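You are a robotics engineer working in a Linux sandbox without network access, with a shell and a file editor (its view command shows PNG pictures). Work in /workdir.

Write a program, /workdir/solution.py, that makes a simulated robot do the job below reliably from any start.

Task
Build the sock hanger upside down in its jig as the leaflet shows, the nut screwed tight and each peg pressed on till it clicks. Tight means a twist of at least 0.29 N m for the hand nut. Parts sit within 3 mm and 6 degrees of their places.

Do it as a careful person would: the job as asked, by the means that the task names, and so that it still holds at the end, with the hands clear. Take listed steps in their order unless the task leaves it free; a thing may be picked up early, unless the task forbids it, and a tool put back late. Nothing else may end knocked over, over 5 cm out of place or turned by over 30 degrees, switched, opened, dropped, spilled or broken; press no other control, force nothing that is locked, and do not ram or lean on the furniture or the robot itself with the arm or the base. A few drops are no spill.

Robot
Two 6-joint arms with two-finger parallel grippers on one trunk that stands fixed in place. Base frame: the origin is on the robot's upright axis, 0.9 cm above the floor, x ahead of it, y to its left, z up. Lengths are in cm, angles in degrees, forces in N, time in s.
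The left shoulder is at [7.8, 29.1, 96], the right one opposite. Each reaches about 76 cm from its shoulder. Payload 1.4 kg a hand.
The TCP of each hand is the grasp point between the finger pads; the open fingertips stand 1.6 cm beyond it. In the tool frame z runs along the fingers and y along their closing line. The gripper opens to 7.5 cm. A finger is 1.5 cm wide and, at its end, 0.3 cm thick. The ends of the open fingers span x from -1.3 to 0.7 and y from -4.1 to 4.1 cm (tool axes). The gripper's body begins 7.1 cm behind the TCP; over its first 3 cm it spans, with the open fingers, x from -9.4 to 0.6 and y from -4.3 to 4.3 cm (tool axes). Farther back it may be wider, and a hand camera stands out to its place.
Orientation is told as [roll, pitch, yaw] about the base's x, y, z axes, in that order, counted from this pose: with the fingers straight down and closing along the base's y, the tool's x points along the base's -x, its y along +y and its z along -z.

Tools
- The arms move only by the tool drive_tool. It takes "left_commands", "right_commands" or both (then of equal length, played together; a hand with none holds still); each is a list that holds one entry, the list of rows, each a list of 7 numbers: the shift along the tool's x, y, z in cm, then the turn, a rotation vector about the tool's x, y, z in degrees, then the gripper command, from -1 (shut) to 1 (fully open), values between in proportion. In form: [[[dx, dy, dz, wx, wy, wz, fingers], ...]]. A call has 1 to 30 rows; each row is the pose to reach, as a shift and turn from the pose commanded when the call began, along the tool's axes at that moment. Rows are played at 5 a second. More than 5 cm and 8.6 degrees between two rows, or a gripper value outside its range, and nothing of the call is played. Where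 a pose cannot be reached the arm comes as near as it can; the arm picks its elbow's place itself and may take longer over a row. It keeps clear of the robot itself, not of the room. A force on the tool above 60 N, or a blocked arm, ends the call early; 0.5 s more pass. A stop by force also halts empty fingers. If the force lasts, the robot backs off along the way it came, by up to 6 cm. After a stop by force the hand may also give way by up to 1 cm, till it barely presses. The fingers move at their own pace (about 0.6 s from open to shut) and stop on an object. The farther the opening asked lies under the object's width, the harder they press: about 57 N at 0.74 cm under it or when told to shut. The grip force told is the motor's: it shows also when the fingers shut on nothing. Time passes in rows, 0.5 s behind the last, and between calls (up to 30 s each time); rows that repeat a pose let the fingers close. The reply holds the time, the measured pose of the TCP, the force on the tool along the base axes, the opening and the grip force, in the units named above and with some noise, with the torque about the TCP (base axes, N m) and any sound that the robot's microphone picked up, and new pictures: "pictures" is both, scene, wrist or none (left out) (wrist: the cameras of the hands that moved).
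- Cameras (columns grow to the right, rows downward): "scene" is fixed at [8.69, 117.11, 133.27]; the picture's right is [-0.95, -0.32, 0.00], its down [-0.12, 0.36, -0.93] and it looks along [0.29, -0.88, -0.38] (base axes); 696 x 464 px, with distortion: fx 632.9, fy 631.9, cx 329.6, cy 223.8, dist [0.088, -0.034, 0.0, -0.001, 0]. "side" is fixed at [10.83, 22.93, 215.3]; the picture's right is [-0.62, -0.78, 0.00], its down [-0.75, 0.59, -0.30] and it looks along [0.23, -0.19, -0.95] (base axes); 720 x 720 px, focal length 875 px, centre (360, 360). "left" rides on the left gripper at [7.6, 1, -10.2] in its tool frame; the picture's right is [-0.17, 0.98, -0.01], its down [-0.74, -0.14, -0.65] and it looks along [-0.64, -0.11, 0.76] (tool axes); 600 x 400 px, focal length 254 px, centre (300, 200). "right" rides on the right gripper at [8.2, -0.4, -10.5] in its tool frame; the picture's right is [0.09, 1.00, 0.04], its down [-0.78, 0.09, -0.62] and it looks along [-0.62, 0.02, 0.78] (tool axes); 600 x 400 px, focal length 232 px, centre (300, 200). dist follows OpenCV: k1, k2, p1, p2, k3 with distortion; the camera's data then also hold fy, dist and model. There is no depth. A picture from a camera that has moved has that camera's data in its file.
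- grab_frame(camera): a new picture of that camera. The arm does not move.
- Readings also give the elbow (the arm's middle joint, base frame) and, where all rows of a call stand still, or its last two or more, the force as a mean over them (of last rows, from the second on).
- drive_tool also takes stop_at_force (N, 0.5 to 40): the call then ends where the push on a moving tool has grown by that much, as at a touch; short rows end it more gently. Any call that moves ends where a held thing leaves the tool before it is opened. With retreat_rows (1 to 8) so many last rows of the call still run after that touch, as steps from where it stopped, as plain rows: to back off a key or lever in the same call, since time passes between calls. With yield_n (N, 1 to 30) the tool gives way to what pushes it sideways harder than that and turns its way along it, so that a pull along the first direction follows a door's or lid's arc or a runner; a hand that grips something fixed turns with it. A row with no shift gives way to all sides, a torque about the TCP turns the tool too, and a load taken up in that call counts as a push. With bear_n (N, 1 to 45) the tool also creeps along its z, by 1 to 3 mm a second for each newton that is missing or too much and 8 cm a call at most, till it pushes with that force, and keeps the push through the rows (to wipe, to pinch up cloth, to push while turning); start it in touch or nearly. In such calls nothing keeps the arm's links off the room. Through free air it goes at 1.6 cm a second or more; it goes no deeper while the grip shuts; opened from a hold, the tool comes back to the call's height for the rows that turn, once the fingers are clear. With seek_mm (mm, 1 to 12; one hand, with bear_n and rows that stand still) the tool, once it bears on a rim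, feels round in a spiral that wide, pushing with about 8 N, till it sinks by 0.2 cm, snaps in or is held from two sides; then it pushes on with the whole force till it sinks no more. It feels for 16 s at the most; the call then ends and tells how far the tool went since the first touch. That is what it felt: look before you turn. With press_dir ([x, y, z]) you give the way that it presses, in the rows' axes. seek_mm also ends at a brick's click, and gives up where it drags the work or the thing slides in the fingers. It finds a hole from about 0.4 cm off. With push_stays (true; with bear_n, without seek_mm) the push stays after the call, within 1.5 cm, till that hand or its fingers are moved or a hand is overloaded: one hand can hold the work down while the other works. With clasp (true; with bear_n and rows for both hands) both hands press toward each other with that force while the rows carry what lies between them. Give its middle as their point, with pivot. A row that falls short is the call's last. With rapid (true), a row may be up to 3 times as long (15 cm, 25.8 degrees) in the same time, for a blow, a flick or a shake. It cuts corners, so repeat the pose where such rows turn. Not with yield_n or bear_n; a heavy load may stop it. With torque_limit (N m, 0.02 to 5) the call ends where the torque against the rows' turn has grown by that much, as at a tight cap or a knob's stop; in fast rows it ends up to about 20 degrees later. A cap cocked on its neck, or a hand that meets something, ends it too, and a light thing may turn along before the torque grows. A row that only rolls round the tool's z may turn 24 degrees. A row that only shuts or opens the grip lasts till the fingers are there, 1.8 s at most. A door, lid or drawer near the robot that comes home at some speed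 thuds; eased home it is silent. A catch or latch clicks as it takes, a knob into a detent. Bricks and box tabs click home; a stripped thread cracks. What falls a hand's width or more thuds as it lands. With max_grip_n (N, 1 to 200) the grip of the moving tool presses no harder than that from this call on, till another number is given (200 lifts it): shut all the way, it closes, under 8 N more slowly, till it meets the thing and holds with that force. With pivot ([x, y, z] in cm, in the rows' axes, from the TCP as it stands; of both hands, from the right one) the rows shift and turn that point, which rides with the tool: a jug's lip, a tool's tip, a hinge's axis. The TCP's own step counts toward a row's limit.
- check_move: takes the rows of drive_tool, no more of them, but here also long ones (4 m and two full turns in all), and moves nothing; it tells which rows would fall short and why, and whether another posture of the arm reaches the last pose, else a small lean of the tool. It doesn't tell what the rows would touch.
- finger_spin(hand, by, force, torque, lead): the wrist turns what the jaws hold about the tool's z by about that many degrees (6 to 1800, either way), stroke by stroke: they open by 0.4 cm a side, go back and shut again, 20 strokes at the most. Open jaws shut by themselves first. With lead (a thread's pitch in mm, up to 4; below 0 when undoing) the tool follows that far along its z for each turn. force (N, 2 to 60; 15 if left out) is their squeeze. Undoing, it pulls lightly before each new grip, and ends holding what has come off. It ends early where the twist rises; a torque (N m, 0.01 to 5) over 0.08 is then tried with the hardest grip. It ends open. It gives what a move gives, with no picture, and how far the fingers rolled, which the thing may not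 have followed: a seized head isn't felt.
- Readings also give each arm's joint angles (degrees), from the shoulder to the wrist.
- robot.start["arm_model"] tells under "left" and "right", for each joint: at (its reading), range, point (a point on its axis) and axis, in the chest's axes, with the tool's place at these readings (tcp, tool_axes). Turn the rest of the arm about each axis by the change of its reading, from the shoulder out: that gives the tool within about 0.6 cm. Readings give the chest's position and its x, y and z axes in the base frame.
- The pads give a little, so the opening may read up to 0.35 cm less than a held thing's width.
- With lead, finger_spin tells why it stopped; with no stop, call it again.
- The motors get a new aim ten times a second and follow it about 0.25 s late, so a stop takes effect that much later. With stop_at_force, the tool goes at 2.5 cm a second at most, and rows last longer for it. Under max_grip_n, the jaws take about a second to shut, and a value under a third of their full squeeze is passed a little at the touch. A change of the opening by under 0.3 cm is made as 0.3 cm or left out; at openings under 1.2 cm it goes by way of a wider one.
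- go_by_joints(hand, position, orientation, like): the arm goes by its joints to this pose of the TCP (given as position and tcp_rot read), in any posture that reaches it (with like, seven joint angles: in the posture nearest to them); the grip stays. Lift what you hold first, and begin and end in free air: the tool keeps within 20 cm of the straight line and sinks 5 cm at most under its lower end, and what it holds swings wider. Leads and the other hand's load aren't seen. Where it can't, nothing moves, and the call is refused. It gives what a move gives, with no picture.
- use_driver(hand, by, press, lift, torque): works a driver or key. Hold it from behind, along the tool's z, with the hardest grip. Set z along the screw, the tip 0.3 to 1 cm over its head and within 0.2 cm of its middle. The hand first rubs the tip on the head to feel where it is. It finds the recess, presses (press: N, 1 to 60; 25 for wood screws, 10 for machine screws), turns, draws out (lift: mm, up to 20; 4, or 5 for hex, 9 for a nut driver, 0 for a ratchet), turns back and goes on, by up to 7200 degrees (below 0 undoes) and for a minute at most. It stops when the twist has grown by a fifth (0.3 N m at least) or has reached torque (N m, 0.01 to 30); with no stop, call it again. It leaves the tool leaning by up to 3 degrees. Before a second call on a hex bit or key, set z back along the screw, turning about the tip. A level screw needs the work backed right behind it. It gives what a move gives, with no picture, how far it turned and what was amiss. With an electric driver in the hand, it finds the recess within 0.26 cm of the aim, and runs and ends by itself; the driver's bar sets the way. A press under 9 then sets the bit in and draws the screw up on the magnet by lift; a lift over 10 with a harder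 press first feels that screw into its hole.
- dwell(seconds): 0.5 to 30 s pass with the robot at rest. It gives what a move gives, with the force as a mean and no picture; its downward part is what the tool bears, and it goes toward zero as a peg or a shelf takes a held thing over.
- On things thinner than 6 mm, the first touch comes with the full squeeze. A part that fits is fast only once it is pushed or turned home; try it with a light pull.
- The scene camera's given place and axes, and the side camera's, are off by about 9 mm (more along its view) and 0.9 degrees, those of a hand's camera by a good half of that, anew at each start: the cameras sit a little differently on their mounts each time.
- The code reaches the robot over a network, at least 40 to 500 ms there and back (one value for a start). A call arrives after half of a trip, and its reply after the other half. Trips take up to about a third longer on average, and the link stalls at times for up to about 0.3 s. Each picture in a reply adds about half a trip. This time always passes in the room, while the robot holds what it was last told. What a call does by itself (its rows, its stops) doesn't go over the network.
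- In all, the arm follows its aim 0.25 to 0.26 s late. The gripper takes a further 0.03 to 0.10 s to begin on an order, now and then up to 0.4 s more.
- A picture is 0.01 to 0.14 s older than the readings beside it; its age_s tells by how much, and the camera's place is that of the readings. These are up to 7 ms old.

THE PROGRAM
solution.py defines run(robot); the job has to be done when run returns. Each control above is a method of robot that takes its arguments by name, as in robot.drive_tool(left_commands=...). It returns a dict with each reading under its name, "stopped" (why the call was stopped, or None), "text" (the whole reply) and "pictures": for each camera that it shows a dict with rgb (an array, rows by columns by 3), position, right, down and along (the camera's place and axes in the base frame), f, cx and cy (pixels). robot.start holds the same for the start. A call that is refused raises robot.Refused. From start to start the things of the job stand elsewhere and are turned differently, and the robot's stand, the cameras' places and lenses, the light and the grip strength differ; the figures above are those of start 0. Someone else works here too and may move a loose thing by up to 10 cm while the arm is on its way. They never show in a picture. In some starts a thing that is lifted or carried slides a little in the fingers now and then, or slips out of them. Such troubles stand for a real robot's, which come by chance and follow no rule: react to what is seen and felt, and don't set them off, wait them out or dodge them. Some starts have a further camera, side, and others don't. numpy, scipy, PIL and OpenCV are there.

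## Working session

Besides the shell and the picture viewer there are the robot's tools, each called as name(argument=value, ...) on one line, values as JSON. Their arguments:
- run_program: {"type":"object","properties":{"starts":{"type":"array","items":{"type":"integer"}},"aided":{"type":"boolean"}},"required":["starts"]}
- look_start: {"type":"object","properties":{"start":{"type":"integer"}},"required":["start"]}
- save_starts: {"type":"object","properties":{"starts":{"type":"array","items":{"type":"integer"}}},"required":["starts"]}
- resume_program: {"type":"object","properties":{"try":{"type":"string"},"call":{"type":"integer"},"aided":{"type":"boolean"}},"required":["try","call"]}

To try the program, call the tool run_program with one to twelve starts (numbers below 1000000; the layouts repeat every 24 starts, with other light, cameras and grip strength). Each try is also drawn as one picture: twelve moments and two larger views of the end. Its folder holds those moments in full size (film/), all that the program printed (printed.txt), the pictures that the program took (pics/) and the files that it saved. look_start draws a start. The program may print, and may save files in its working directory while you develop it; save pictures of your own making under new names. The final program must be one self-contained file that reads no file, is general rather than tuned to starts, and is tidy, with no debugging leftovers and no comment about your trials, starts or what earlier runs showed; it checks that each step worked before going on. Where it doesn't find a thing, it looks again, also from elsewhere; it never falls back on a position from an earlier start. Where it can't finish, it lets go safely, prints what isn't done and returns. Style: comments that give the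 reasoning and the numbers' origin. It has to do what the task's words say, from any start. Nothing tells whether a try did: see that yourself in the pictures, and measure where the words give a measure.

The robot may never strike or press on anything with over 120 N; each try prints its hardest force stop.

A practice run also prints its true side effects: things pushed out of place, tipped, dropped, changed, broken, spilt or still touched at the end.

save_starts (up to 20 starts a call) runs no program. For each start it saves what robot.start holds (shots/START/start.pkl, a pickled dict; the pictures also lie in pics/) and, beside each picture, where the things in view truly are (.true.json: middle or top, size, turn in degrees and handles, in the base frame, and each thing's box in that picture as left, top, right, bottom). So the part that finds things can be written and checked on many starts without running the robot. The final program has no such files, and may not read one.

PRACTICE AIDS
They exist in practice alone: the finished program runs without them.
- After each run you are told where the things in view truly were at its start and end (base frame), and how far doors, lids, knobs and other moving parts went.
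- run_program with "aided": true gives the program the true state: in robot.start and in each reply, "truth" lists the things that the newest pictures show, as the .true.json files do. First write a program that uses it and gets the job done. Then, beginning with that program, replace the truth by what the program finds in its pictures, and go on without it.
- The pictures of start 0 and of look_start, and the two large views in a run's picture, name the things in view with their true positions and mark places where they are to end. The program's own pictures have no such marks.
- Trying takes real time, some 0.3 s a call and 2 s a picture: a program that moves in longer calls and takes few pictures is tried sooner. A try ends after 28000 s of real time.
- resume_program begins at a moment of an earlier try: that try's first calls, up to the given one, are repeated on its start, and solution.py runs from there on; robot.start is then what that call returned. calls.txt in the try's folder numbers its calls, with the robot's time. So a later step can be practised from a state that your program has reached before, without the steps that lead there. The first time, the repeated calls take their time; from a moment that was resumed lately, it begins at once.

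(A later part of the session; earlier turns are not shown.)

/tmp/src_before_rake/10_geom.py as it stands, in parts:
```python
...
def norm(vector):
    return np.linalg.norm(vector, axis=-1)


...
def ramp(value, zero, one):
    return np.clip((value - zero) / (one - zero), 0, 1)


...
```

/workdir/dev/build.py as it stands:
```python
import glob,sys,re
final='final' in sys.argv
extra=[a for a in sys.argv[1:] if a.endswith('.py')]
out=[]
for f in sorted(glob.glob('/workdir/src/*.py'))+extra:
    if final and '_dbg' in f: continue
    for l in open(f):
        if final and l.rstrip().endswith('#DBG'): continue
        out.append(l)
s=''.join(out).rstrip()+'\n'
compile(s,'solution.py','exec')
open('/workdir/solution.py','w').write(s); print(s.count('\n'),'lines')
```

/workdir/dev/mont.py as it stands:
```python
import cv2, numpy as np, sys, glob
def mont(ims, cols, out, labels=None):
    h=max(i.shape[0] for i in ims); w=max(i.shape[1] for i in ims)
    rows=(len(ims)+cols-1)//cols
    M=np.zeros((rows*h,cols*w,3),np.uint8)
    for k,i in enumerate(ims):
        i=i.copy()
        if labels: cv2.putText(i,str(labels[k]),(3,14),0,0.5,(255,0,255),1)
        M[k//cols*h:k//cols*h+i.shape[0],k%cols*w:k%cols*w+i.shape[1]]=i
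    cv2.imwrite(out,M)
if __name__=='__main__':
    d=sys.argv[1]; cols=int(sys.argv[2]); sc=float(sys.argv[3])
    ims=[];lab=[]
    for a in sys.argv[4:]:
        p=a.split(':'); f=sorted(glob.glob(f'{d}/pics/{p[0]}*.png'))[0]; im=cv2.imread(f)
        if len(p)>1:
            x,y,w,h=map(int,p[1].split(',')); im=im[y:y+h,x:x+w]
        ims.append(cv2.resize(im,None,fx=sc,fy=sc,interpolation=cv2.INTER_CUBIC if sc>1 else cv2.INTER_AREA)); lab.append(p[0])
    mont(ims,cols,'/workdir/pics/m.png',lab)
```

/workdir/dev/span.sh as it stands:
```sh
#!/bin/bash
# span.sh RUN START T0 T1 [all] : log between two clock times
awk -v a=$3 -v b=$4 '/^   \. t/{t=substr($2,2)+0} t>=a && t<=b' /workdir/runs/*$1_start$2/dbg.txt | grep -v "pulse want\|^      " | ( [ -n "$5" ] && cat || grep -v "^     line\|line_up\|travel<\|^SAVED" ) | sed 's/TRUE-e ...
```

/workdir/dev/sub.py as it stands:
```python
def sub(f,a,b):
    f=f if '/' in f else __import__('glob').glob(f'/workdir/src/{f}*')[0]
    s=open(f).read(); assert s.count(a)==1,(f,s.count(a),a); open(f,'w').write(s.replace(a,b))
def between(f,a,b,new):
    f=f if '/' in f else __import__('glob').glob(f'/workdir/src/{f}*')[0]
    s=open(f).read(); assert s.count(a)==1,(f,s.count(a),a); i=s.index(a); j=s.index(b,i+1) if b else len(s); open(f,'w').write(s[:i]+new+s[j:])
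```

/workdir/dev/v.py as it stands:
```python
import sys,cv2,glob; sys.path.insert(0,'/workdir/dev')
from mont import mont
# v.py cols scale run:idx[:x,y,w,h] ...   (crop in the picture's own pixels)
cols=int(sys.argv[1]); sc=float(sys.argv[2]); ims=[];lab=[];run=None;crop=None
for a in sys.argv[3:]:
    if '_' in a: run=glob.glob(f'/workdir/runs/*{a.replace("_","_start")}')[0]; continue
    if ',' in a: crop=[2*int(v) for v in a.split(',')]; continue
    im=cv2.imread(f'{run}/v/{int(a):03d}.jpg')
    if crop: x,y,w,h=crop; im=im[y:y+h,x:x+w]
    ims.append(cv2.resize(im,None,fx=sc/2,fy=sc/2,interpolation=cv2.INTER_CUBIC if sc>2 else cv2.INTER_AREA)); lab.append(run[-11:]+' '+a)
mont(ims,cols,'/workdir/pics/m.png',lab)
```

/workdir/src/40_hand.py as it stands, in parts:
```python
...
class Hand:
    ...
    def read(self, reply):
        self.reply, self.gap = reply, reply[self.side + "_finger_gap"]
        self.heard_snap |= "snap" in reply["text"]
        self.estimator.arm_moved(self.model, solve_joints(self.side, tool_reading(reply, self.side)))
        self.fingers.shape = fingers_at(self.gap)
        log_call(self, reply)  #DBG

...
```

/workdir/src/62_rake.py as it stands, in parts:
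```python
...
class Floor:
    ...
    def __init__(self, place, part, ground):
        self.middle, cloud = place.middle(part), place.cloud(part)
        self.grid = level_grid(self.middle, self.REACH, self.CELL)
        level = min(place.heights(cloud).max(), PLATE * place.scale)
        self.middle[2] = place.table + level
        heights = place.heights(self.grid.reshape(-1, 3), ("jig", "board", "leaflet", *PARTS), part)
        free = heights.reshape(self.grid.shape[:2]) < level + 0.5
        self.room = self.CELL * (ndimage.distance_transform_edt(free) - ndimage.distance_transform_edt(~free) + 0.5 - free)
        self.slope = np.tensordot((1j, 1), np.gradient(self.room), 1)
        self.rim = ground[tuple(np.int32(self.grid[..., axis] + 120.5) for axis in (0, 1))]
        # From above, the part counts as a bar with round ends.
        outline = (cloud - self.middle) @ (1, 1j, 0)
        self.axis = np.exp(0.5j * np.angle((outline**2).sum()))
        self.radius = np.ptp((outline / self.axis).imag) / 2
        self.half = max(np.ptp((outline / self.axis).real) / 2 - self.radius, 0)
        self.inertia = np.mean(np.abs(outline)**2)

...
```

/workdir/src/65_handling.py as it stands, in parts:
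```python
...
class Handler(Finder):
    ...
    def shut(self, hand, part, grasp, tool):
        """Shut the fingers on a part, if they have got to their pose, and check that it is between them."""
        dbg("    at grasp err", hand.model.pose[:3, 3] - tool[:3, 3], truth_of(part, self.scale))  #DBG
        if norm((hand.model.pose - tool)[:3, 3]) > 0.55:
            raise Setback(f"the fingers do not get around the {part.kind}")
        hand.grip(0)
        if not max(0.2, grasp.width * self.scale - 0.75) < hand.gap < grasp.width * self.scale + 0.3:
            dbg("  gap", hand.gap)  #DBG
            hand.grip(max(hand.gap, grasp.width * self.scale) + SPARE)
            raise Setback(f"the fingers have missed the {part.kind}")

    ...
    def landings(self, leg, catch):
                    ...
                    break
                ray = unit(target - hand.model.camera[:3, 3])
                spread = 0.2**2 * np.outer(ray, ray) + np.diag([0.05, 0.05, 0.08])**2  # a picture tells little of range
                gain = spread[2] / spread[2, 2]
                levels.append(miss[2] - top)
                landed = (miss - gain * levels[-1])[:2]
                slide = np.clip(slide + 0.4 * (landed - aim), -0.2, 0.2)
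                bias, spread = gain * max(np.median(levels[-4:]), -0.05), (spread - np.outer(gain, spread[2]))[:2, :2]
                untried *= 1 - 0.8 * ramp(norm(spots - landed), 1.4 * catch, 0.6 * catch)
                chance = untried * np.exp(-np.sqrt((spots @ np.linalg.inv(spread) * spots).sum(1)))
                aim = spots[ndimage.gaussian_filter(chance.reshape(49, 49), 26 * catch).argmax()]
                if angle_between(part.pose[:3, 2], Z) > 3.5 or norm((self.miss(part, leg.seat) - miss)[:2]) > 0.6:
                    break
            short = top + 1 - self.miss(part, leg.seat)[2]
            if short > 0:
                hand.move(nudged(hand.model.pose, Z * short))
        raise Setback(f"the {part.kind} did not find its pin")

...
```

```bash
cd /workdir && dev/span.sh 048 39 1249 1730 | grep -v "^ \. \|press [0-9]\|hover\| sink " | cut -c1-175 | sed 's/TRUE-est//; s/foot //g; s/tilt //g'
```

```text
 CONFIRM 0.96/0.97 0.75/0.76 shift 0.14 T [-0.07 -0.57 0.24] 0/0 [82.7, 87.9]
PICK peg blue right (2.85, -0.47, 0, -32) (0, 0) [12.7 -53.77 74.89] cost 1.5 seat
 at grasp err [-0.09 0.01 -0.07] T [-0.26 -0.18 0.11] 93/92 [73.9, 75.8]
 lifted gap 1.01 T [-0.22 -0.17 0.05] 91/90 [77.3, 79.0]
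 land [0.17 0.12 1. ] want [0. 0. 0.87] T [-0.17 -0.82 0.18] 1/1 [83.6, 88.8]
 unpressed [0.21 0.08 0.99] T [-0.2 -0.84 0.22] 1/2 [83.6, 88.8]
 pull [0.32 1.62 1.32] T [-0.2 -0.96 0.17] 1/2 [83.9, 89.1] BASE  [-0.07 -0.87 0.22] 0/2 yaw 2.0/3 [81.5, 83.6]
 land [0.1 0.08 1. ] want [-0.04 0.06 1. ] T [-0.25 -0.82 0.17] 2/1 [83.6, 88.8]
 unpressed [0.14 0.04 0.99] T [-0.27 -0.82 0.23] 1/2 [83.6, 88.8]
 pull [0.33 1.57 1.3 ] T [-0.25 -0.99 0.2 ] 1/2 [83.9, 89.1] BASE  [-0.06 -0.9 0.22] 0/2 yaw 2.0/2 [81.5, 83.6]
 land [-0.22 -0.04 1.01] want [-0.09 0.14 1. ] T [-0.22 -0.85 0.18] 3/1 [83.6, 88.8]
 unpressed [-0.15 -0.07 1. ] T [-0.18 -0.75 0.22] 2/2 [83.6, 88.8]
 pull [0.21 1.19 2.02] T [-0.28 -0.92 0.18] 1/1 [84.6, 89.8] BASE  [-0.15 -0.93 0.22] 0/2 yaw 2.0/2 [81.5, 83.6]
 land [-0.05 0.02 1. ] want [-0.11 0.17 1. ] T [-0.24 -0.89 0.2 ] 2/1 [83.6, 88.8]
 unpressed [-0.01 -0.02 1. ] T [-0.26 -0.81 0.23] 1/2 [83.6, 88.8]
 pull [0.33 1.54 1.87] T [-0.26 -0.91 0.24] 1/2 [84.5, 89.7] BASE  [-0.04 -0.96 0.23] 0/1 yaw 2.0/2 [81.5, 83.6]
 land [-0.37 0.46 0.93] want [-0.15 0.24 1. ] T [-0.25 -0.82 0.18] 2/3 [83.5, 88.8]
 land [0.09 0.28 0.99] want [-0.14 0.21 1. ] T [-0.25 -0.88 0.22] 1/4 [83.6, 88.8]
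 unpressed [0.08 0.3 0.99] T [-0.24 -0.85 0.26] 2/5 [83.5, 88.8]
 pull [0.31 2.32 1.27] T [-0.24 -0.96 0.16] 2/5 [83.8, 89.1] BASE  [-0.15 -0.94 0.24] 0/2 yaw 1.0/2 [81.5, 83.6]
 land [-0.01 0.27 1. ] want [-0.13 0.19 1. ] T [-0.19 -0.83 0.21] 2/2 [83.6, 88.8]
 unpressed [0.03 0.26 0.99] T [-0.21 -0.9 0.26] 1/3 [83.6, 88.8]
 pull [0.25 2.19 1.24] T [-0.22 -0.91 0.19] 1/3 [83.8, 89.0] BASE  [-0.15 -0.97 0.24] 0/2 yaw 1.0/2 [81.5, 83.6]
 pull [0.34 4.08 2.8 ] T [-0.17 -0.89 0.22] 1/3 [85.4, 90.6] BASE  [-0.15 -0.97 0.23] 0/2 yaw 1.0/2 [81.5, 83.6]
SETBACK the peg did not find its pin
 felt [-0.03 0.1 -0.09] [-4.9, 1.0, 14.3]
 laid True T [-0.17 -0.33 0.11] 93/93 [73.9, 75.8]
PICK peg blue right (2.85, -0.47, 180, 44) (0, 0) [23.97 -42.04 74.91] cost 1.9 seat
 at grasp err [-0.1 0. 0.02] T [-0.24 -0.32 0.13] 93/93 [73.9, 75.8]
 lifted gap 1.01 T [-0.15 -0.42 0.26] 93/85 [77.6, 79.4]
 land [-0.03 -0.03 0.97] want [0. 0. 0.87] T [-0.15 -0.93 0.21] 7/2 [83.5, 88.9]
 unpressed [-0.05 -0.03 0.92] T [-0.15 -0.89 0.27] 5/5 [83.6, 88.9]
 pull [-0.04 1.61 1.22] T [-0.16 -1.04 0.16] 5/5 [83.8, 89.1] BASE  [-0.09 -0.79 0.21] 0/1 yaw 4.0/4 [81.5, 83.6]
 land [0.04 -0.03 0.93] want [0.02 0.03 0.97] T [-0.16 -0.94 0.25] 8/0 [83.6, 88.9]
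 unpressed [0.06 -0.03 0.94] T [-0.12 -0.89 0.25] 6/3 [83.6, 88.9]
 pull [0.33 1.65 1.89] T [-0.15 -0.99 0.19] 6/4 [84.4, 89.8] BASE  [-0.08 -0.78 0.21] 0/2 yaw 5.0/5 [81.5, 83.6]
 land [-0.09 0.04 0.98] want [-0.03 0.1 0.95] T [-0.11 -0.99 0.2 ] 9/1 [83.5, 89.0]
 unpressed [-0.1 0.03 0.97] T [-0.13 -0.99 0.23] 7/3 [83.5, 88.9]
 pull [0.16 1.74 1.51] T [-0.16 -1.09 0.09] 7/3 [83.9, 89.3] BASE  [-0.07 -0.76 0.22] 0/2 yaw 5.0/6 [81.5, 83.6]
 land [0.16 0.19 1.06] want [0.07 0.11 0.97] T [-0.2 -1. 0.14] 9/1 [83.5, 89.0]
 unpressed [0.18 0.12 1.12] T [-0.15 -0.98 0.1 ] 7/3 [83.5, 88.9]
 pull [0.44 2.02 2.35] T [-0.14 -1.06 0.06] 8/4 [84.7, 90.1] BASE  [-0.05 -0.75 0.22] 0/2 yaw 6.0/6 [81.5, 83.6]
 land [-0.03 0.1 1.08] want [-0.01 0.13 0.98] T [-0.13 -1.04 0.21] 10/1 [83.5, 89.0]
 unpressed [-0.03 0.1 1.08] T [-0.16 -0.96 0.13] 8/2 [83.5, 89.0]
 pull [0.17 1.67 1.48] T [-0.14 -1.05 0.02] 8/3 [83.8, 89.2] BASE  [-0.06 -0.77 0.21] 0/2 yaw 7.0/7 [81.5, 83.6]
 land [0.06 -0.01 1.12] want [0.09 -0.11 1.02] T [-0.13 -0.98 0.19] 10/1 [83.5, 89.0]
 unpressed [0.07 0. 1.11] T [-0.08 -0.97 0.11] 8/2 [83.5, 89.0]
 pull [0.29 1.42 1.83] T [-0.17 -1.07 0.09] 8/2 [84.1, 89.6] BASE  [-0.06 -0.8 0.22] 0/2 yaw 7.0/8 [81.5, 83.6]
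 pull [0.04 -0.3 2.31] T [-0.11 -1.03 0.1 ] 9/3 [84.6, 90.1] BASE  [-0.07 -0.78 0.21] 0/2 yaw 7.0/8 [81.5, 83.6]
SETBACK the peg did not find its pin
 felt [-0.18 0.18 -0.32] [1.3, 0.1, 6.3]
 felt [-0.18 0.14 -0.37] [4.3, -3.9, 11.3]
 laid True T [-0.49 -0.55 0.11] 93/93 [73.9, 75.8]
PICK peg blue right (2.85, -0.47, 0, -12) (0, 0) [41.07 -23.26 76.05] cost 1.9 seat
 at grasp err [-0.03 0.03 -0.14] T [0.34 -0.8 0.41] 106/112 [73.6, 77.2]
SETBACK the peg sits oddly in the fingers
```

```bash
cd /workdir && python dev/v.py 4 3 048_39 225,90,150,170 378 389 401 407 420 430 440 450
```

```text
(no output)
```

View /workdir/pics/m.png

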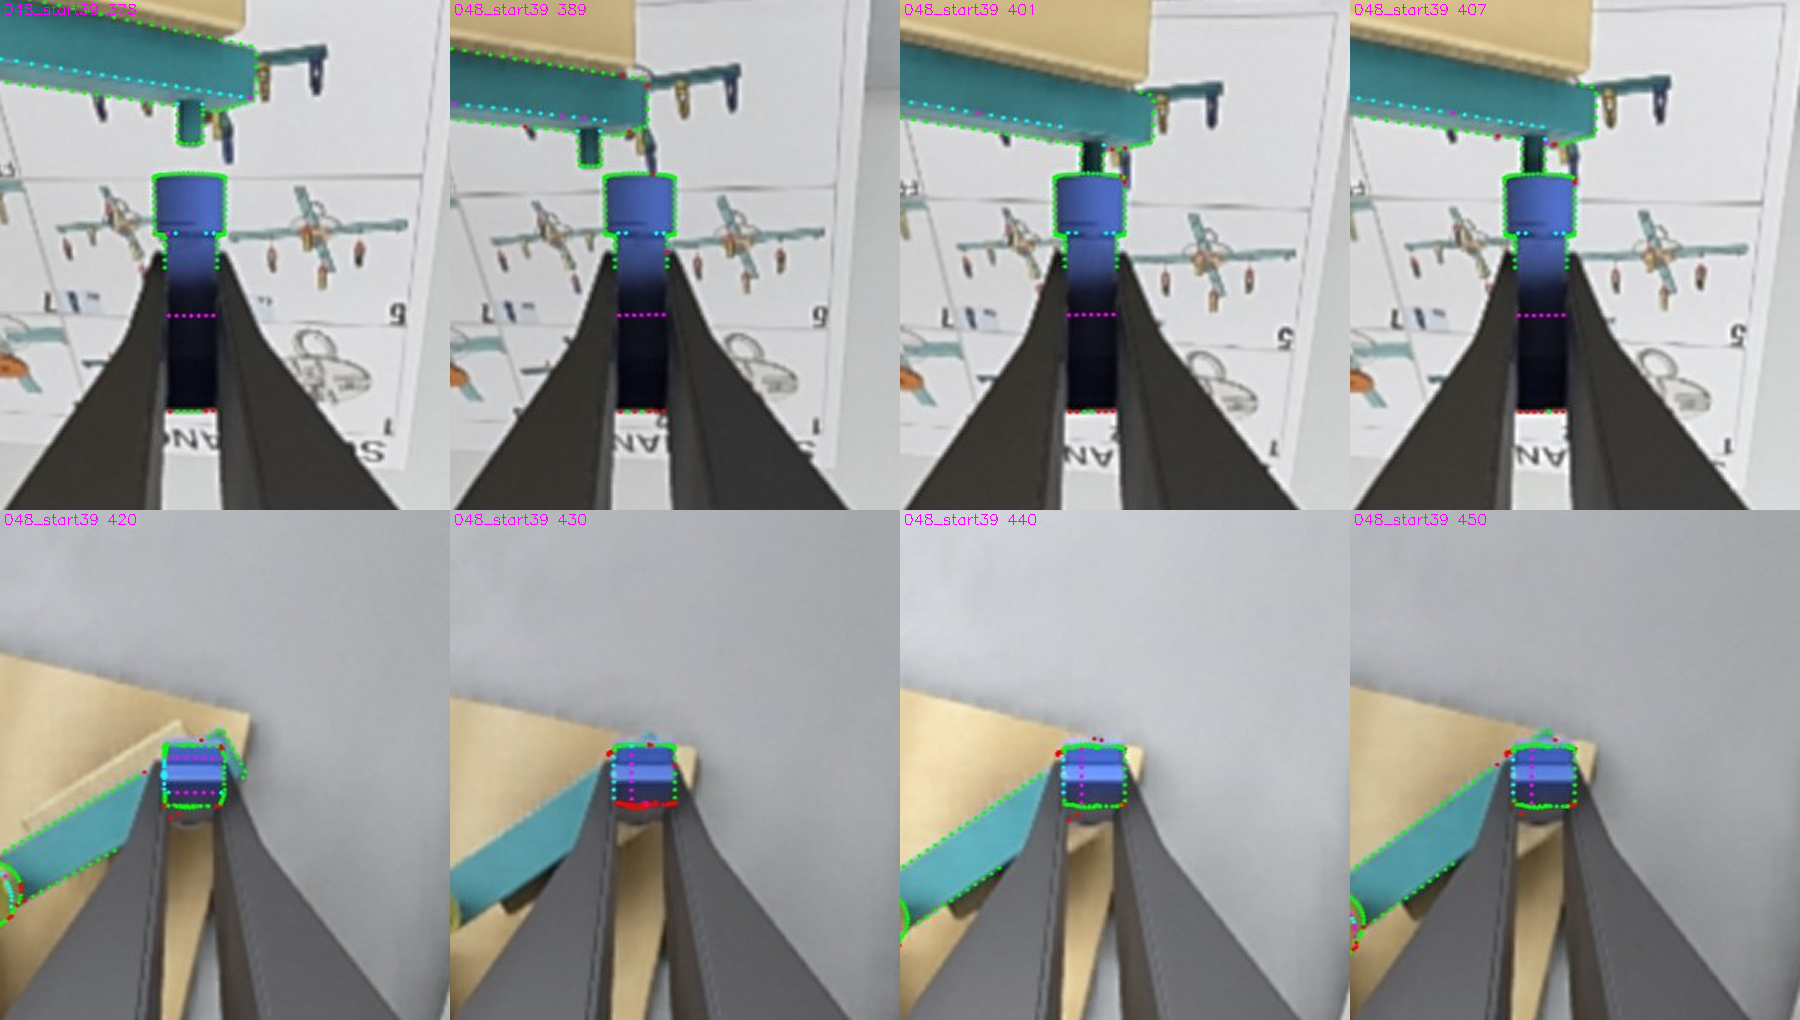

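```bash
cd /workdir && python - <<'EOF'
exec(open('/workdir/dev/sub.py').read())
sub('62','self.rim = ground[tuple(np.int32(self.grid[..., axis] + 120.5) for axis in (0, 1))]','self.rim = ndimage.map_coordinates(ground, np.moveaxis(self.grid[..., :2], 2, 0) + 120, order=0)')
sub('65','''                untried *= 1 - 0.8 * ramp(norm(spots - landed), 1.4 * catch, 0.6 * catch)
''','''                for spot, share in ((landed, 0.8), (aim, 0.25)):
                    untried *= 1 - share * ramp(norm(spots - spot), 1.4 * catch, 0.6 * catch)
''')
sub('65','''        if not max(0.2, grasp.width * self.scale - 0.75) < hand.gap < grasp.width * self.scale + 0.3:
''','''        narrower = 0.3 if part.kind == "arm" else 0.75  # an arm that has fallen on its side is 4 mm narrower
        if not max(0.2, grasp.width * self.scale - narrower) < hand.gap < grasp.width * self.scale + 0.3:
''')
EOF
grep -h -A12 "^PICK arm" runs/048*/dbg.txt >/dev/null; for r in runs/048_start*; do awk '/^PICK/{k=$2; g=$5} /lifted gap/&&k=="arm"{printf "%s%s ", (g=="(-0.765,")?"s":"", $3} END{print ""}' $r/dbg.txt; done; grep -h "  felt" runs/048*/dbg.txt | sed 's/\[ */[/g; s/  */ /g' | awk '{print $4}' | tr -d ']' | sort -n | tr '\n' ' '; python dev/build.py
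```

```text
1.41 1.4 1.4 1.4 1.4 1.41 1.41 
1.39 1.36 1.39 s0.41 1.39 s0.41 1.39 
1.52 1.52 1.52 1.52 
1.41 1.41 1.41 1.41 1.41 1.41 1.41 
1.48 1.48 1.55 1.48 1.48 1.44 1.48 1.48 1.44 
1.38 1.4 1.4 1.4 1.38 1.38 1.38 1.4 1.38 1.38 
1.4 1.4 1.4 1.44 1.01 1.05 
1.4 1.4 1.4 1.4 1.4 
-0.42 -0.41 -0.39 -0.39 -0.37 -0.33 -0.32 -0.28 -0.24 -0.18 -0.17 -0.17 -0.16 -0.16 -0.15 -0.15 -0.15 -0.14 -0.14 -0.13 -0.13 -0.12 -0.12 -0.12 -0.12 -0.1 -0.09 -0.09 -0.09 -0.09 -0.09 -0.07 -0.07 -0.07 -0.07 -0.06 -0.06 -0.06 -0.06 -0.06 -0.05 -0.05 -0.05 -0.05 -0.04 -0.04 -0.04 -0.03 -0.03 -0.02 -0.02 -0.02 -0.01 -0.01 -0.01 -0.01 -0.01 -0.01 -0. 0. 0.01 0.02 0.02 0.03 0.04 0.04 0.04 0.05 0.06 0.06 0.06 0.06 0.07 0.07 0.09 0.1 0.19 0.54 0.65 2839 lines
```

run_program(starts=[57,59,60,61,62,63,64,65,66,67], aided=true)

```text
start 57: the program ran to its end; ended at 1825 s after 980 calls; force stops 0; side effects: none; picture: runs/049_start57/film.png
truly, at the start (base frame, cm): hanger arm middle [32.9, 45.0, 74.5], turned -73.0 degrees; hanger arm middle [29.9, 28.4, 74.5], turned -96.0 degrees; hanger arm middle [43.0, 38.5, 74.5], turned -73.0 degrees; hanger arm middle [49.2, 32.7, 74.5], turned -74.0 degrees; clamp disc middle [62.0, 47.6, 73.9], turned 17.0 degrees; swivel peg middle [64.8, -23.0, 74.2], turned 147.0 degrees; swivel peg middle [62.9, 17.4, 74.2], turned 114.0 degrees; swivel peg middle [65.3, -5.1, 74.2], turned -64.0 degrees; swivel peg middle [30.8, 12.7, 74.2], turned -103.0 degrees; swivel peg middle [45.0, -16.0, 75.0], turned -78.0 degrees; swivel peg middle [35.3, 0.1, 74.2], turned -91.0 degrees; swivel peg middle [49.1, -31.2, 74.2], turned 88.0 degrees; swivel peg middle [63.7, -12.8, 74.2], turned 86.0 degrees; hand nut middle [50.5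, 4.2, 75.6], turned -116.0 degrees; swivel peg middle [49.0, -10.8, 75.0], turned -126.0 degrees; hanger hub middle [48.9, 11.8, 79.2], turned -79.0 degrees
truly, at the end (base frame, cm): hanger arm middle [44.3, 4.6, 81.9], turned -122.0 degrees; hanger arm middle [41.8, 16.6, 81.9], turned 146.0 degrees; hanger arm middle [53.5, 19.2, 81.9], turned 59.0 degrees; hanger arm middle [56.1, 7.1, 81.9], turned -33.0 degrees; clamp disc middle [48.9, 11.8, 82.4], turned -91.0 degrees; swivel peg middle [42.4, 16.2, 84.6], turned -167.0 degrees; swivel peg middle [37.0, 19.8, 84.6], turned -124.0 degrees; swivel peg middle [44.7, 5.2, 84.6], turned 161.0 degrees; swivel peg middle [56.5, 24.1, 84.7], turned 148.0 degrees; swivel peg middle [53.1, 18.6, 84.6], turned -152.0 degrees; swivel peg middle [60.9, 3.9, 84.6], turned 27.0 degrees; swivel peg middle [55.5, 7.5, 84.6], turned -138.0 degrees; swivel peg middle [41.3, -0.3, 84.6], turned 164.0 degrees; hand nut middle [48.9, 11.8, 84.1], turned 32.0 degrees; swivel peg middle [49.0, 11.9, 87.0], turned -165.0 degrees
The sock hanger is built: the nut is tight and every peg is home.

start 59: the program ran to its end; ended at 1516 s after 817 calls; force stops 0; side effects: none; picture: runs/049_start59/film.png
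truly, at the start (base frame, cm): hanger arm middle [30.8, 11.1, 74.7], turned -82.0 degrees; hanger arm middle [35.0, 14.6, 74.7], turned -83.0 degrees; hanger arm middle [52.6, 20.1, 74.7], turned 63.0 degrees; hanger arm middle [60.9, 10.5, 74.7], turned -17.0 degrees; clamp disc middle [31.8, 26.5, 74.1], turned -97.0 degrees; swivel peg middle [27.8, -10.0, 74.4], turned 105.0 degrees; swivel peg middle [58.4, -43.2, 74.4], turned -171.0 degrees; swivel peg middle [50.0, -46.3, 74.4], turned 163.0 degrees; swivel peg middle [62.4, -5.5, 74.4], turned 120.0 degrees; swivel peg middle [38.4, -8.8, 75.3], turned -44.0 degrees; swivel peg middle [31.5, -27.9, 74.4], turned -116.0 degrees; swivel peg middle [59.7, -36.2, 74.4], turned -84.0 degrees; swivel peg middle [38.4, -33.2, 75.2], turned 53.0 degrees; hand nut middle [40.1, -49.1, 74.9], turned 94.0 degrees; swivel peg middle [59.3, -21.7, 74.8], turned -86.0 degrees; hanger hub middle [46.8, -7.6, 79.5], turned -89.0 degrees
truly, at the end (base frame, cm): hanger arm middle [40.7, -14.0, 82.2], turned -135.0 degrees; hanger arm middle [53.0, -1.4, 82.2], turned 46.0 degrees; hanger arm middle [53.2, -13.7, 82.2], turned -44.0 degrees; hanger arm middle [40.7, -1.5, 82.2], turned 135.0 degrees; clamp disc middle [46.9, -7.6, 82.7], turned 97.0 degrees; swivel peg middle [52.6, -13.2, 85.0], turned -133.0 degrees; swivel peg middle [36.5, -18.1, 85.0], turned -74.0 degrees; swivel peg middle [41.2, -13.4, 85.0], turned -74.0 degrees; swivel peg middle [36.5, 2.7, 85.0], turned 136.0 degrees; swivel peg middle [52.4, -2.0, 85.0], turned 152.0 degrees; swivel peg middle [57.1, 2.8, 85.0], turned 167.0 degrees; swivel peg middle [41.2, -2.1, 85.1], turned -164.0 degrees; swivel peg middle [57.4, -17.8, 85.0],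 turned -133.0 degrees; hand nut middle [46.9, -7.7, 84.4], turned 23.0 degrees; swivel peg middle [46.9, -7.6, 87.4], turned 91.0 degrees; pin board middle [45.7, -32.8, 74.4], turned -90.0 degrees
The sock hanger is built: the nut is tight and every peg is home.

start 60: the program ran to its end; ended at 1736 s after 1124 calls; force stops 1, the hardest at 60 N; side effects: none; picture: runs/049_start60/film.png
truly, at the start (base frame, cm): hanger arm middle [43.6, 36.5, 75.0], turned -109.0 degrees; hanger arm middle [49.4, 30.6, 75.0], turned -94.0 degrees; hanger arm middle [57.4, 36.4, 75.0], turned -121.0 degrees; hanger arm middle [59.1, 18.1, 75.0], turned 173.0 degrees; clamp disc middle [67.1, 25.7, 74.3], turned 103.0 degrees; swivel peg middle [68.2, -29.5, 74.6], turned -121.0 degrees; swivel peg middle [68.5, -21.2, 74.6], turned 57.0 degrees; swivel peg middle [49.2, -6.9, 75.7], turned 161.0 degrees; swivel peg middle [42.3, -38.6, 74.6], turned 131.0 degrees; swivel peg middle [28.4, -24.1, 74.6], turned 167.0 degrees; swivel peg middle [41.3, -10.1, 75.3], turned -104.0 degrees; swivel peg middle [50.8, -14.9, 75.0], turned 103.0 degrees; swivel peg middle [37.0, 12.5, 74.6], turned 20.0 degrees; hand nut middle [61.6, -23.6, 75.2], turned -18.0 degrees; swivel peg middle [34.7, -35.2, 74.6], turned 173.0 degrees; hanger hub middle [52.4, 2.8, 80.1], turned -102.0 degrees
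truly, at the end (base frame, cm): hanger arm middle [57.6, -5.0, 83.1], turned -57.0 degrees; hanger arm middle [60.4, 7.9, 83.1], turned 32.0 degrees; hanger arm middle [47.3, 10.7, 83.1], turned 123.0 degrees; hanger arm middle [44.5, -2.2, 83.1], turned -148.0 degrees; clamp disc middle [52.4, 2.9, 83.6], turned -154.0 degrees; swivel peg middle [45.2, -1.7, 86.0], turned -70.0 degrees; swivel peg middle [39.2, -5.5, 86.0], turned -115.0 degrees; swivel peg middle [59.7, 7.5, 86.0], turned -113.0 degrees; swivel peg middle [61.0, -10.2, 86.0], turned -163.0 degrees; swivel peg middle [57.1, -4.3, 86.0], turned -154.0 degrees; swivel peg middle [43.9, 16.0, 86.0], turned 79.0 degrees; swivel peg middle [47.8, 10.0, 86.0], turned -162.0 degrees; swivel peg middle [65.7, 11.2, 86.0], turned 139.0 degrees; hand nut middle [52.4, 2.9, 85.4], turned 120.0 degrees; swivel peg middle [52.2, 2.9, 88.7], turned -122.0 degrees
The sock hanger is built: the nut is tight and every peg is home.

start 61: the program crashed; ended at 407 s after 159 calls; force stops 0; side effects: hanger arm is still touched; picture: runs/049_start61/film.png
truly, at the start (base frame, cm): hanger arm middle [41.4, 24.6, 75.5], turned -57.0 degrees; hanger arm middle [22.7, 19.9, 75.5], turned -42.0 degrees; hanger arm middle [31.1, 24.3, 75.5], turned -61.0 degrees; hanger arm middle [50.4, 34.0, 75.5], turned 91.0 degrees; clamp disc middle [58.4, 19.7, 74.9], turned -55.0 degrees; swivel peg middle [30.1, 0.1, 75.7], turned -147.0 degrees; swivel peg middle [76.3, -21.4, 75.2], turned 170.0 degrees; swivel peg middle [42.7, -19.0, 75.2], turned 146.0 degrees; swivel peg middle [39.6, -5.7, 76.2], turned 167.0 degrees; swivel peg middle [44.9, -27.3, 75.2], turned 54.0 degrees; swivel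 peg middle [59.5, -6.5, 76.2], turned -67.0 degrees; swivel peg middle [49.0, -35.4, 75.2], turned 132.0 degrees; swivel peg middle [39.2, -18.0, 75.2], turned -114.0 degrees; hand nut middle [62.9, -35.8, 75.8], turned -84.0 degrees; swivel peg middle [65.5, 0.2, 75.2], turned 41.0 degrees; hanger hub middle [47.0, 1.1, 80.6], turned -59.0 degrees
truly, at the end (base frame, cm): hanger arm middle [41.4, 24.6, 75.5], turned -57.0 degrees; hanger arm middle [18.8, 26.1, 75.5], turned -42.0 degrees; hanger arm middle [59.9, -34.7, 90.8], turned 174.0 degrees; hanger arm middle [50.4, 34.0, 75.5], turned 91.0 degrees; clamp disc middle [58.4, 19.7, 74.9], turned -55.0 degrees; swivel peg middle [30.1, 0.1, 75.7], turned -147.0 degrees; swivel peg middle [72.6, -35.1, 75.2], turned -104.0 degrees; swivel peg middle [42.7, -19.0, 75.2], turned 146.0 degrees; swivel peg middle [39.8, 40.0, 75.2], turned 120.0 degrees; swivel peg middle [44.9, -27.3, 75.2], turned 54.0 degrees; swivel peg middle [28.9, 15.3, 75.2], turned -30.0 degrees; swivel peg middle [49.0, -35.4, 75.2], turned 132.0 degrees; swivel peg middle [39.2, -18.0, 75.2], turned -114.0 degrees; hand nut middle [62.9, -35.8, 75.8], turned -84.0 degrees; swivel peg middle [65.5, 0.2, 75.2], turned 41.0 degrees; pin board middle [59.4, -23.0, 75.3], turned -79.0 degrees
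Traceback (most recent call last):
  File "solution.py", line 2703, in persist
    self.recover()
    ~~~~~~~~~~~~^^
  File "solution.py", line 2695, in recover
    self.lay_down(hand, self.planner.spot_for(hand))
                        ~~~~~~~~~~~~~~~~~~~~~^^^^^^
  File "solution.py", line 1789, in spot_for
    raise Setback(f"there is no spot for the {part.kind}")
<run_path>.Setback: there is no spot for the arm

During handling of the above exception, another exception occurred:

Traceback (most recent call last):
  File "solution.py", line 2734, in run
    job.build()
    ~~~~~~~~~^^
  File "solution.py", line 2714, in build
    self.persist(step)
    ~~~~~~~~~~~~^^^^^^
  File "solution.py", line 2709, in persist
    dbg("SETBACK", setback); DBG["setbacks"] += 1; assert DBG["setbacks"] < DBG["most"]  #DBG
                                                          ^^^^^^^^^^^^^^^^^^^^^^^^^^^^^
AssertionError

start 62: the program crashed; ended at 1632 s after 758 calls; force stops 0; side effects: none; picture: runs/049_start62/film.png
truly, at the start (base frame, cm): hanger arm middle [50.3, 15.5, 75.1], turned -133.0 degrees; hanger arm middle [65.2, 22.5, 75.1], turned 101.0 degrees; hanger arm middle [50.7, 34.6, 75.1], turned -19.0 degrees; hanger arm middle [30.6, 29.7, 75.1], turned -106.0 degrees; clamp disc middle [36.9, 21.4, 74.4], turned 124.0 degrees; swivel peg middle [27.5, -33.5, 75.6], turned 102.0 degrees; swivel peg middle [22.0, -31.1, 75.0], turned 100.0 degrees; swivel peg middle [19.3, -34.6, 74.7], turned -98.0 degrees; swivel peg middle [50.0, -5.2, 75.7], turned 4.0 degrees; swivel peg middle [29.9, -46.0, 74.7], turned 47.0 degrees; swivel peg middle [40.3, -17.0, 75.7], turned -10.0 degrees; swivel peg middle [20.4, -19.2, 74.7],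 turned 130.0 degrees; swivel peg middle [21.3, 0.3, 74.7], turned -111.0 degrees; hand nut middle [52.8, -19.3, 75.3], turned 47.0 degrees; swivel peg middle [43.4, -21.2, 74.7], turned -169.0 degrees; hanger hub middle [40.4, -3.7, 80.1], turned -101.0 degrees
truly, at the end (base frame, cm): hanger arm middle [35.5, 4.1, 82.9], turned 123.0 degrees; hanger arm middle [32.7, -8.7, 83.0], turned -146.0 degrees; hanger arm middle [48.1, 1.2, 82.9], turned 33.0 degrees; hanger arm middle [45.5, -11.4, 83.0], turned -56.0 degrees; clamp disc middle [40.4, -3.6, 83.5], turned -179.0 degrees; swivel peg middle [47.4, 0.8, 85.9], turned -178.0 degrees; swivel peg middle [22.9, -36.6, 74.7], turned 80.0 degrees; swivel peg middle [17.4, -29.2, 74.7], turned -87.0 degrees; swivel peg middle [55.8, -40.5, 74.7], turned -121.0 degrees; swivel peg middle [45.0, -10.7, 85.8], turned -131.0 degrees; swivel peg middle [36.0, -52.1, 74.7], turned 29.0 degrees; swivel peg middle [35.9, 3.4, 85.8], turned -162.0 degrees; swivel peg middle [21.3, 0.3, 74.7], turned -111.0 degrees; hand nut middle [40.4, -3.7, 85.2], turned -172.0 degrees; swivel peg middle [43.4, -21.2, 74.7], turned -169.0 degrees; hanger hub middle [40.4, -3.7, 80.1], turned -102.0 degrees
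Traceback (most recent call last):
  File "solution.py", line 2705, in persist
    if step(*arguments):
       ~~~~^^^^^^^^^^^^
  File "solution.py", line 2679, in fill
    self.advance(material, [seat for seat in seats if seat.part is None])
    ~~~~~~~~~~~~^^^^^^^^^^^^^^^^^^^^^^^^^^^^^^^^^^^^^^^^^^^^^^^^^^^^^^^^^
  File "solution.py", line 2653, in advance
    raise Setback(f"no {material} {KIT[material][0]} is in sight and in reach")
<run_path>.Setback: no yellow peg is in sight and in reach

During handling of the above exception, another exception occurred:

Traceback (most recent call last):
  File "solution.py", line 2734, in run
    job.build()
    ~~~~~~~~~^^
  File "solution.py", line 2716, in build
    self.persist(self.fill, material)
    ~~~~~~~~~~~~^^^^^^^^^^^^^^^^^^^^^
  File "solution.py", line 2709, in persist
    dbg("SETBACK", setback); DBG["setbacks"] += 1; assert DBG["setbacks"] < DBG["most"]  #DBG
                                                          ^^^^^^^^^^^^^^^^^^^^^^^^^^^^^
AssertionError

start 63: the program ran to its end; ended at 1339 s after 722 calls; force stops 0; side effects: none; picture: runs/049_start63/film.png
truly, at the start (base frame, cm): hanger arm middle [54.1, -7.7, 75.2], turned -135.0 degrees; hanger arm middle [53.9, -16.8, 75.2], turned 54.0 degrees; hanger arm middle [63.8, -22.5, 75.2], turned 89.0 degrees; hanger arm middle [71.2, -3.8, 75.2], turned 132.0 degrees; clamp disc middle [62.3, -44.7, 74.6], turned 83.0 degrees; swivel peg middle [32.2, -46.7, 74.9], turned -96.0 degrees; swivel peg middle [57.5, -50.4, 74.9], turned 110.0 degrees; swivel peg middle [40.9, -53.1, 74.9], turned 58.0 degrees; swivel peg middle [10.7, -55.4, 74.9], turned -140.0 degrees; swivel peg middle [29.9, -41.1, 75.4], turned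 -132.0 degrees; swivel peg middle [40.6, -61.1, 74.9], turned -78.0 degrees; swivel peg middle [26.1, -33.6, 74.9], turned 106.0 degrees; swivel peg middle [39.9, -21.8, 75.4], turned -167.0 degrees; hand nut middle [9.7, -62.5, 75.4], turned 135.0 degrees; swivel peg middle [9.4, -50.4, 74.9], turned 60.0 degrees; pin board middle [22.4, -55.3, 74.9], turned -114.0 degrees
truly, at the end (base frame, cm): hanger arm middle [46.2, -44.9, 82.6], turned -87.0 degrees; hanger arm middle [54.3, -35.9, 82.6], turned 4.0 degrees; hanger arm middle [45.3, -27.7, 82.6], turned 94.0 degrees; hanger arm middle [37.2, -36.7, 82.6], turned -177.0 degrees; clamp disc middle [45.8, -36.3, 83.0], turned 67.0 degrees; swivel peg middle [53.5, -35.9, 85.3], turned 153.0 degrees; swivel peg middle [44.9, -22.0, 85.3], turned 154.0 degrees; swivel peg middle [45.3, -28.5, 85.3], turned 154.0 degrees; swivel peg middle [60.0, -35.5, 85.3], turned 126.0 degrees; swivel peg middle [37.9, -36.7, 85.3], turned -117.0 degrees; swivel peg middle [31.5, -36.9, 85.3], turned 77.0 degrees; swivel peg middle [46.1, -44.2, 85.3], turned -133.0 degrees; swivel peg middle [46.5, -50.6, 85.3], turned -177.0 degrees; hand nut middle [45.7, -36.3, 84.7], turned 35.0 degrees; swivel peg middle [45.7, -36.3, 87.6], turned 140.0 degrees; pin board middle [22.4, -55.3, 74.9], turned -114.0 degrees
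The sock hanger is built: the nut is tight and every peg is home.

start 64: the program ran to its end; ended at 1515 s after 725 calls; force stops 0; side effects: none; picture: runs/049_start64/film.png
truly, at the start (base frame, cm): hanger arm middle [29.4, 11.1, 74.1], turned -90.0 degrees; hanger arm middle [50.5, 1.9, 74.1], turned 62.0 degrees; hanger arm middle [38.8, 4.8, 74.1], turned 81.0 degrees; hanger arm middle [53.9, 16.3, 74.1], turned 151.0 degrees; clamp disc middle [26.7, -5.9, 73.5], turned 65.0 degrees; swivel peg middle [25.6, -21.1, 73.8], turned 69.0 degrees; swivel peg middle [30.5, -26.9, 74.7], turned 43.0 degrees; swivel peg middle [22.7, -51.6, 73.8], turned 140.0 degrees; swivel peg middle [27.5, -32.1, 73.8], turned -115.0 degrees; swivel peg middle [54.1, -42.7, 73.8], turned 141.0 degrees; swivel peg middle [54.6, -37.1, 73.8], turned -7.0 degrees; swivel peg middle [45.9, -30.0, 74.8], turned -75.0 degrees; swivel peg middle [24.9, -39.3, 73.8], turned -128.0 degrees; hand nut middle [63.5, -47.0, 74.4], turned -146.0 degrees; swivel peg middle [65.8, -19.9, 73.8], turned -62.0 degrees; hanger hub middle [44.2, -18.3, 79.0], turned -97.0 degrees
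truly, at the end (base frame, cm): hanger arm middle [36.9, -23.7, 81.8], turned -143.0 degrees; hanger arm middle [51.3, -12.9, 81.8], turned 36.0 degrees; hanger arm middle [49.6, -25.4, 81.8], turned -53.0 degrees; hanger arm middle [38.5, -11.2, 81.8], turned 128.0 degrees; clamp disc middle [44.2, -18.3, 82.3], turned 51.0 degrees; swivel peg middle [49.1, -24.8, 84.7], turned -143.0 degrees; swivel peg middle [56.1, -9.4, 84.6], turned 115.0 degrees; swivel peg middle [39.0, -11.8, 84.6], turned 126.0 degrees; swivel peg middle [53.2, -30.1, 84.7], turned -158.0 degrees; swivel peg middle [50.7, -13.4, 84.6], turned 129.0 degrees; swivel peg middle [34.8, -6.6, 84.7], turned 99.0 degrees; swivel peg middle [37.6, -23.3, 84.6], turned -83.0 degrees; swivel peg middle [32.2, -27.3, 84.7], turned -84.0 degrees; hand nut middle [44.1, -18.3, 84.1], turned -101.0 degrees; swivel peg middle [44.1, -18.3, 87.1], turned 172.0 degrees; pin board middle [39.4, -43.5, 73.9], turned -144.0 degrees
The sock hanger is built: the nut is tight and every peg is home.

start 65: the program ran to its end; ended at 1406 s after 877 calls; force stops 0; side effects: none; picture: runs/049_start65/film.png
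truly, at the start (base frame, cm): hanger arm middle [29.6, 26.5, 74.2], turned -96.0 degrees; hanger arm middle [32.1, 14.1, 74.2], turned 168.0 degrees; hanger arm middle [40.0, 34.4, 74.2], turned -99.0 degrees; hanger arm middle [51.9, 32.8, 74.2], turned -19.0 degrees; clamp disc middle [45.4, 19.3, 73.6], turned -41.0 degrees; swivel peg middle [61.4, -22.9, 73.9], turned -131.0 degrees; swivel peg middle [29.6, -23.0, 74.4], turned -77.0 degrees; swivel peg middle [36.6, -40.5, 73.9], turned -40.0 degrees; swivel peg middle [53.7, -22.9, 73.9], turned -2.0 degrees; swivel peg middle [31.2, -8.6, 74.9], turned -113.0 degrees; swivel peg middle [28.0, -31.9, 73.9], turned -120.0 degrees; swivel peg middle [47.0, -33.4, 74.8], turned 78.0 degrees; swivel peg middle [59.6, 0.3, 73.9], turned 159.0 degrees; hand nut middle [61.1, -11.5, 74.4], turned 37.0 degrees; swivel peg middle [42.3, -21.9, 74.8], turned 117.0 degrees; hanger hub middle [43.1, -3.1, 79.2], turned -90.0 degrees
truly, at the end (base frame, cm): hanger arm middle [49.7, 3.4, 82.1], turned 45.0 degrees; hanger arm middle [36.6, 3.4, 82.1], turned 135.0 degrees; hanger arm middle [36.8, -9.8, 82.1], turned -133.0 degrees; hanger arm middle [49.8, -9.5, 82.1], turned -43.0 degrees; clamp disc middle [43.2, -3.1, 82.6], turned 5.0 degrees; swivel peg middle [37.2, 2.9, 84.9], turned 153.0 degrees; swivel peg middle [32.3, 7.7, 85.0], turned -14.0 degrees; swivel peg middle [49.2, -8.9, 84.9], turned -151.0 degrees; swivel peg middle [32.6, -14.3, 84.9], turned 107.0 degrees; swivel peg middle [37.3, -9.2, 84.9], turned 179.0 degrees; swivel peg middle [54.2, -13.6, 85.0], turned -74.0 degrees; swivel peg middle [49.1, 2.8, 84.9], turned -165.0 degrees; swivel peg middle [54.0, 7.7, 85.0], turned 91.0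 degrees; hand nut middle [43.1, -3.1, 84.3], turned -126.0 degrees; swivel peg middle [43.0, -3.1, 87.5], turned -89.0 degrees; pin board middle [39.3, -27.8, 74.0], turned -89.0 degrees
The sock hanger is built: the nut is tight and every peg is home.

start 66: the program ran to its end; ended at 3308 s after 2147 calls; force stops 0; side effects: none; picture: runs/049_start66/film.png
truly, at the start (base frame, cm): hanger arm middle [37.2, 28.9, 74.3], turned -153.0 degrees; hanger arm middle [40.4, 8.8, 74.3], turned 177.0 degrees; hanger arm middle [68.7, 6.5, 74.3], turned 63.0 degrees; hanger arm middle [43.2, 24.4, 74.3], turned 12.0 degrees; clamp disc middle [64.2, 28.6, 73.7], turned -133.0 degrees; swivel peg middle [48.7, -15.5, 74.9], turned 65.0 degrees; swivel peg middle [30.6, 4.8, 74.0], turned 95.0 degrees; swivel peg middle [65.9, -21.4, 74.0], turned 145.0 degrees; swivel peg middle [42.5, -3.2, 74.9], turned -106.0 degrees; swivel peg middle [36.1, -16.3, 74.0], turned 36.0 degrees; swivel peg middle [54.0, -50.9, 74.0], turned -164.0 degrees; swivel peg middle [55.4, -17.8, 74.6], turned -81.0 degrees; swivel peg middle [38.1, -6.9, 74.0], turned -162.0 degrees; hand nut middle [59.8, -2.3, 75.4], turned -33.0 degrees; swivel peg middle [69.5, -35.4, 74.0], turned 16.0 degrees; hanger hub middle [52.0, -4.8, 79.0], turned -80.0 degrees
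truly, at the end (base frame, cm): hanger arm middle [56.6, 2.5, 81.7], turned 59.0 degrees; hanger arm middle [44.7, -0.3, 81.7], turned 149.0 degrees; hanger arm middle [47.2, -12.0, 81.7], turned -124.0 degrees; hanger arm middle [59.3, -9.5, 81.7], turned -31.0 degrees; clamp disc middle [52.0, -4.8, 82.2], turned -115.0 degrees; swivel peg middle [58.7, -9.1, 84.4], turned -91.0 degrees; swivel peg middle [64.2, -12.5, 84.4], turned -151.0 degrees; swivel peg middle [45.3, -0.6, 84.4], turned 148.0 degrees; swivel peg middle [59.6, 7.3, 84.4], turned 133.0 degrees; swivel peg middle [56.2, 1.8, 84.4], turned 120.0 degrees; swivel peg middle [39.8, 2.7, 84.4], turned -110.0 degrees; swivel peg middle [47.6, -11.4, 84.4], turned 128.0 degrees; swivel peg middle [43.9, -16.7, 84.4], turned -158.0 degrees; hand nut middle [52.0, -4.9, 83.8], turned 2.0 degrees; swivel peg middle [52.0, -4.8, 86.7], turned 118.0 degrees
The sock hanger is built: the nut is tight and every peg is home.

start 67: the program ran to its end; ended at 1742 s after 967 calls; force stops 0; side effects: none; picture: runs/049_start67/film.png
truly, at the start (base frame, cm): hanger arm middle [32.6, 22.7, 75.4], turned 95.0 degrees; hanger arm middle [46.2, 28.3, 75.4], turned -88.0 degrees; hanger arm middle [61.1, 14.8, 75.4], turned -87.0 degrees; hanger arm middle [54.6, 18.1, 75.4], turned -114.0 degrees; clamp disc middle [67.7, -2.1, 74.7], turned -115.0 degrees; swivel peg middle [33.4, -19.3, 75.0], turned 132.0 degrees; swivel peg middle [30.1, 1.7, 75.0], turned 170.0 degrees; swivel peg middle [52.8, -44.6, 75.0], turned -119.0 degrees; swivel peg middle [40.5, -8.8, 76.0], turned 49.0 degrees; swivel peg middle [60.0, -27.3, 75.0], turned -159.0 degrees; swivel peg middle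 [61.1, -20.8, 75.0], turned -135.0 degrees; swivel peg middle [40.7, -31.7, 75.9], turned 165.0 degrees; swivel peg middle [50.8, 3.4, 76.0], turned 27.0 degrees; hand nut middle [66.9, -9.6, 75.6], turned -96.0 degrees; swivel peg middle [59.8, -32.6, 75.0], turned 24.0 degrees; pin board middle [43.4, -35.6, 75.1], turned -77.0 degrees
truly, at the end (base frame, cm): hanger arm middle [55.3, 0.7, 83.0], turned 42.0 degrees; hanger arm middle [54.7, -11.9, 83.0], turned -49.0 degrees; hanger arm middle [42.9, 1.3, 83.0], turned 131.0 degrees; hanger arm middle [42.2, -11.2, 83.0], turned -138.0 degrees; clamp disc middle [48.8, -5.3, 83.5], turned -153.0 degrees; swivel peg middle [54.8, 0.2, 85.8], turned -170.0 degrees; swivel peg middle [38.9, 5.8, 85.8], turned -152.0 degrees; swivel peg middle [42.8, -10.7, 85.8], turned 41.0 degrees; swivel peg middle [37.8, -15.2, 85.8], turned 119.0 degrees; swivel peg middle [43.4, 0.7, 85.8], turned 150.0 degrees; swivel peg middle [58.5, -16.4, 85.8], turned -95.0 degrees; swivel peg middle [54.2, -11.3, 85.8], turned -92.0 degrees; swivel peg middle [59.7, 4.7, 85.8], turned 118.0 degrees; hand nut middle [48.8, -5.3, 85.3], turned -129.0 degrees; swivel peg middle [48.8, -5.2, 88.3], turned 178.0 degrees; pin board middle [43.4, -35.6, 75.1], turned -77.0 degrees
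The sock hanger is built: the nut is tight and every peg is home.
```

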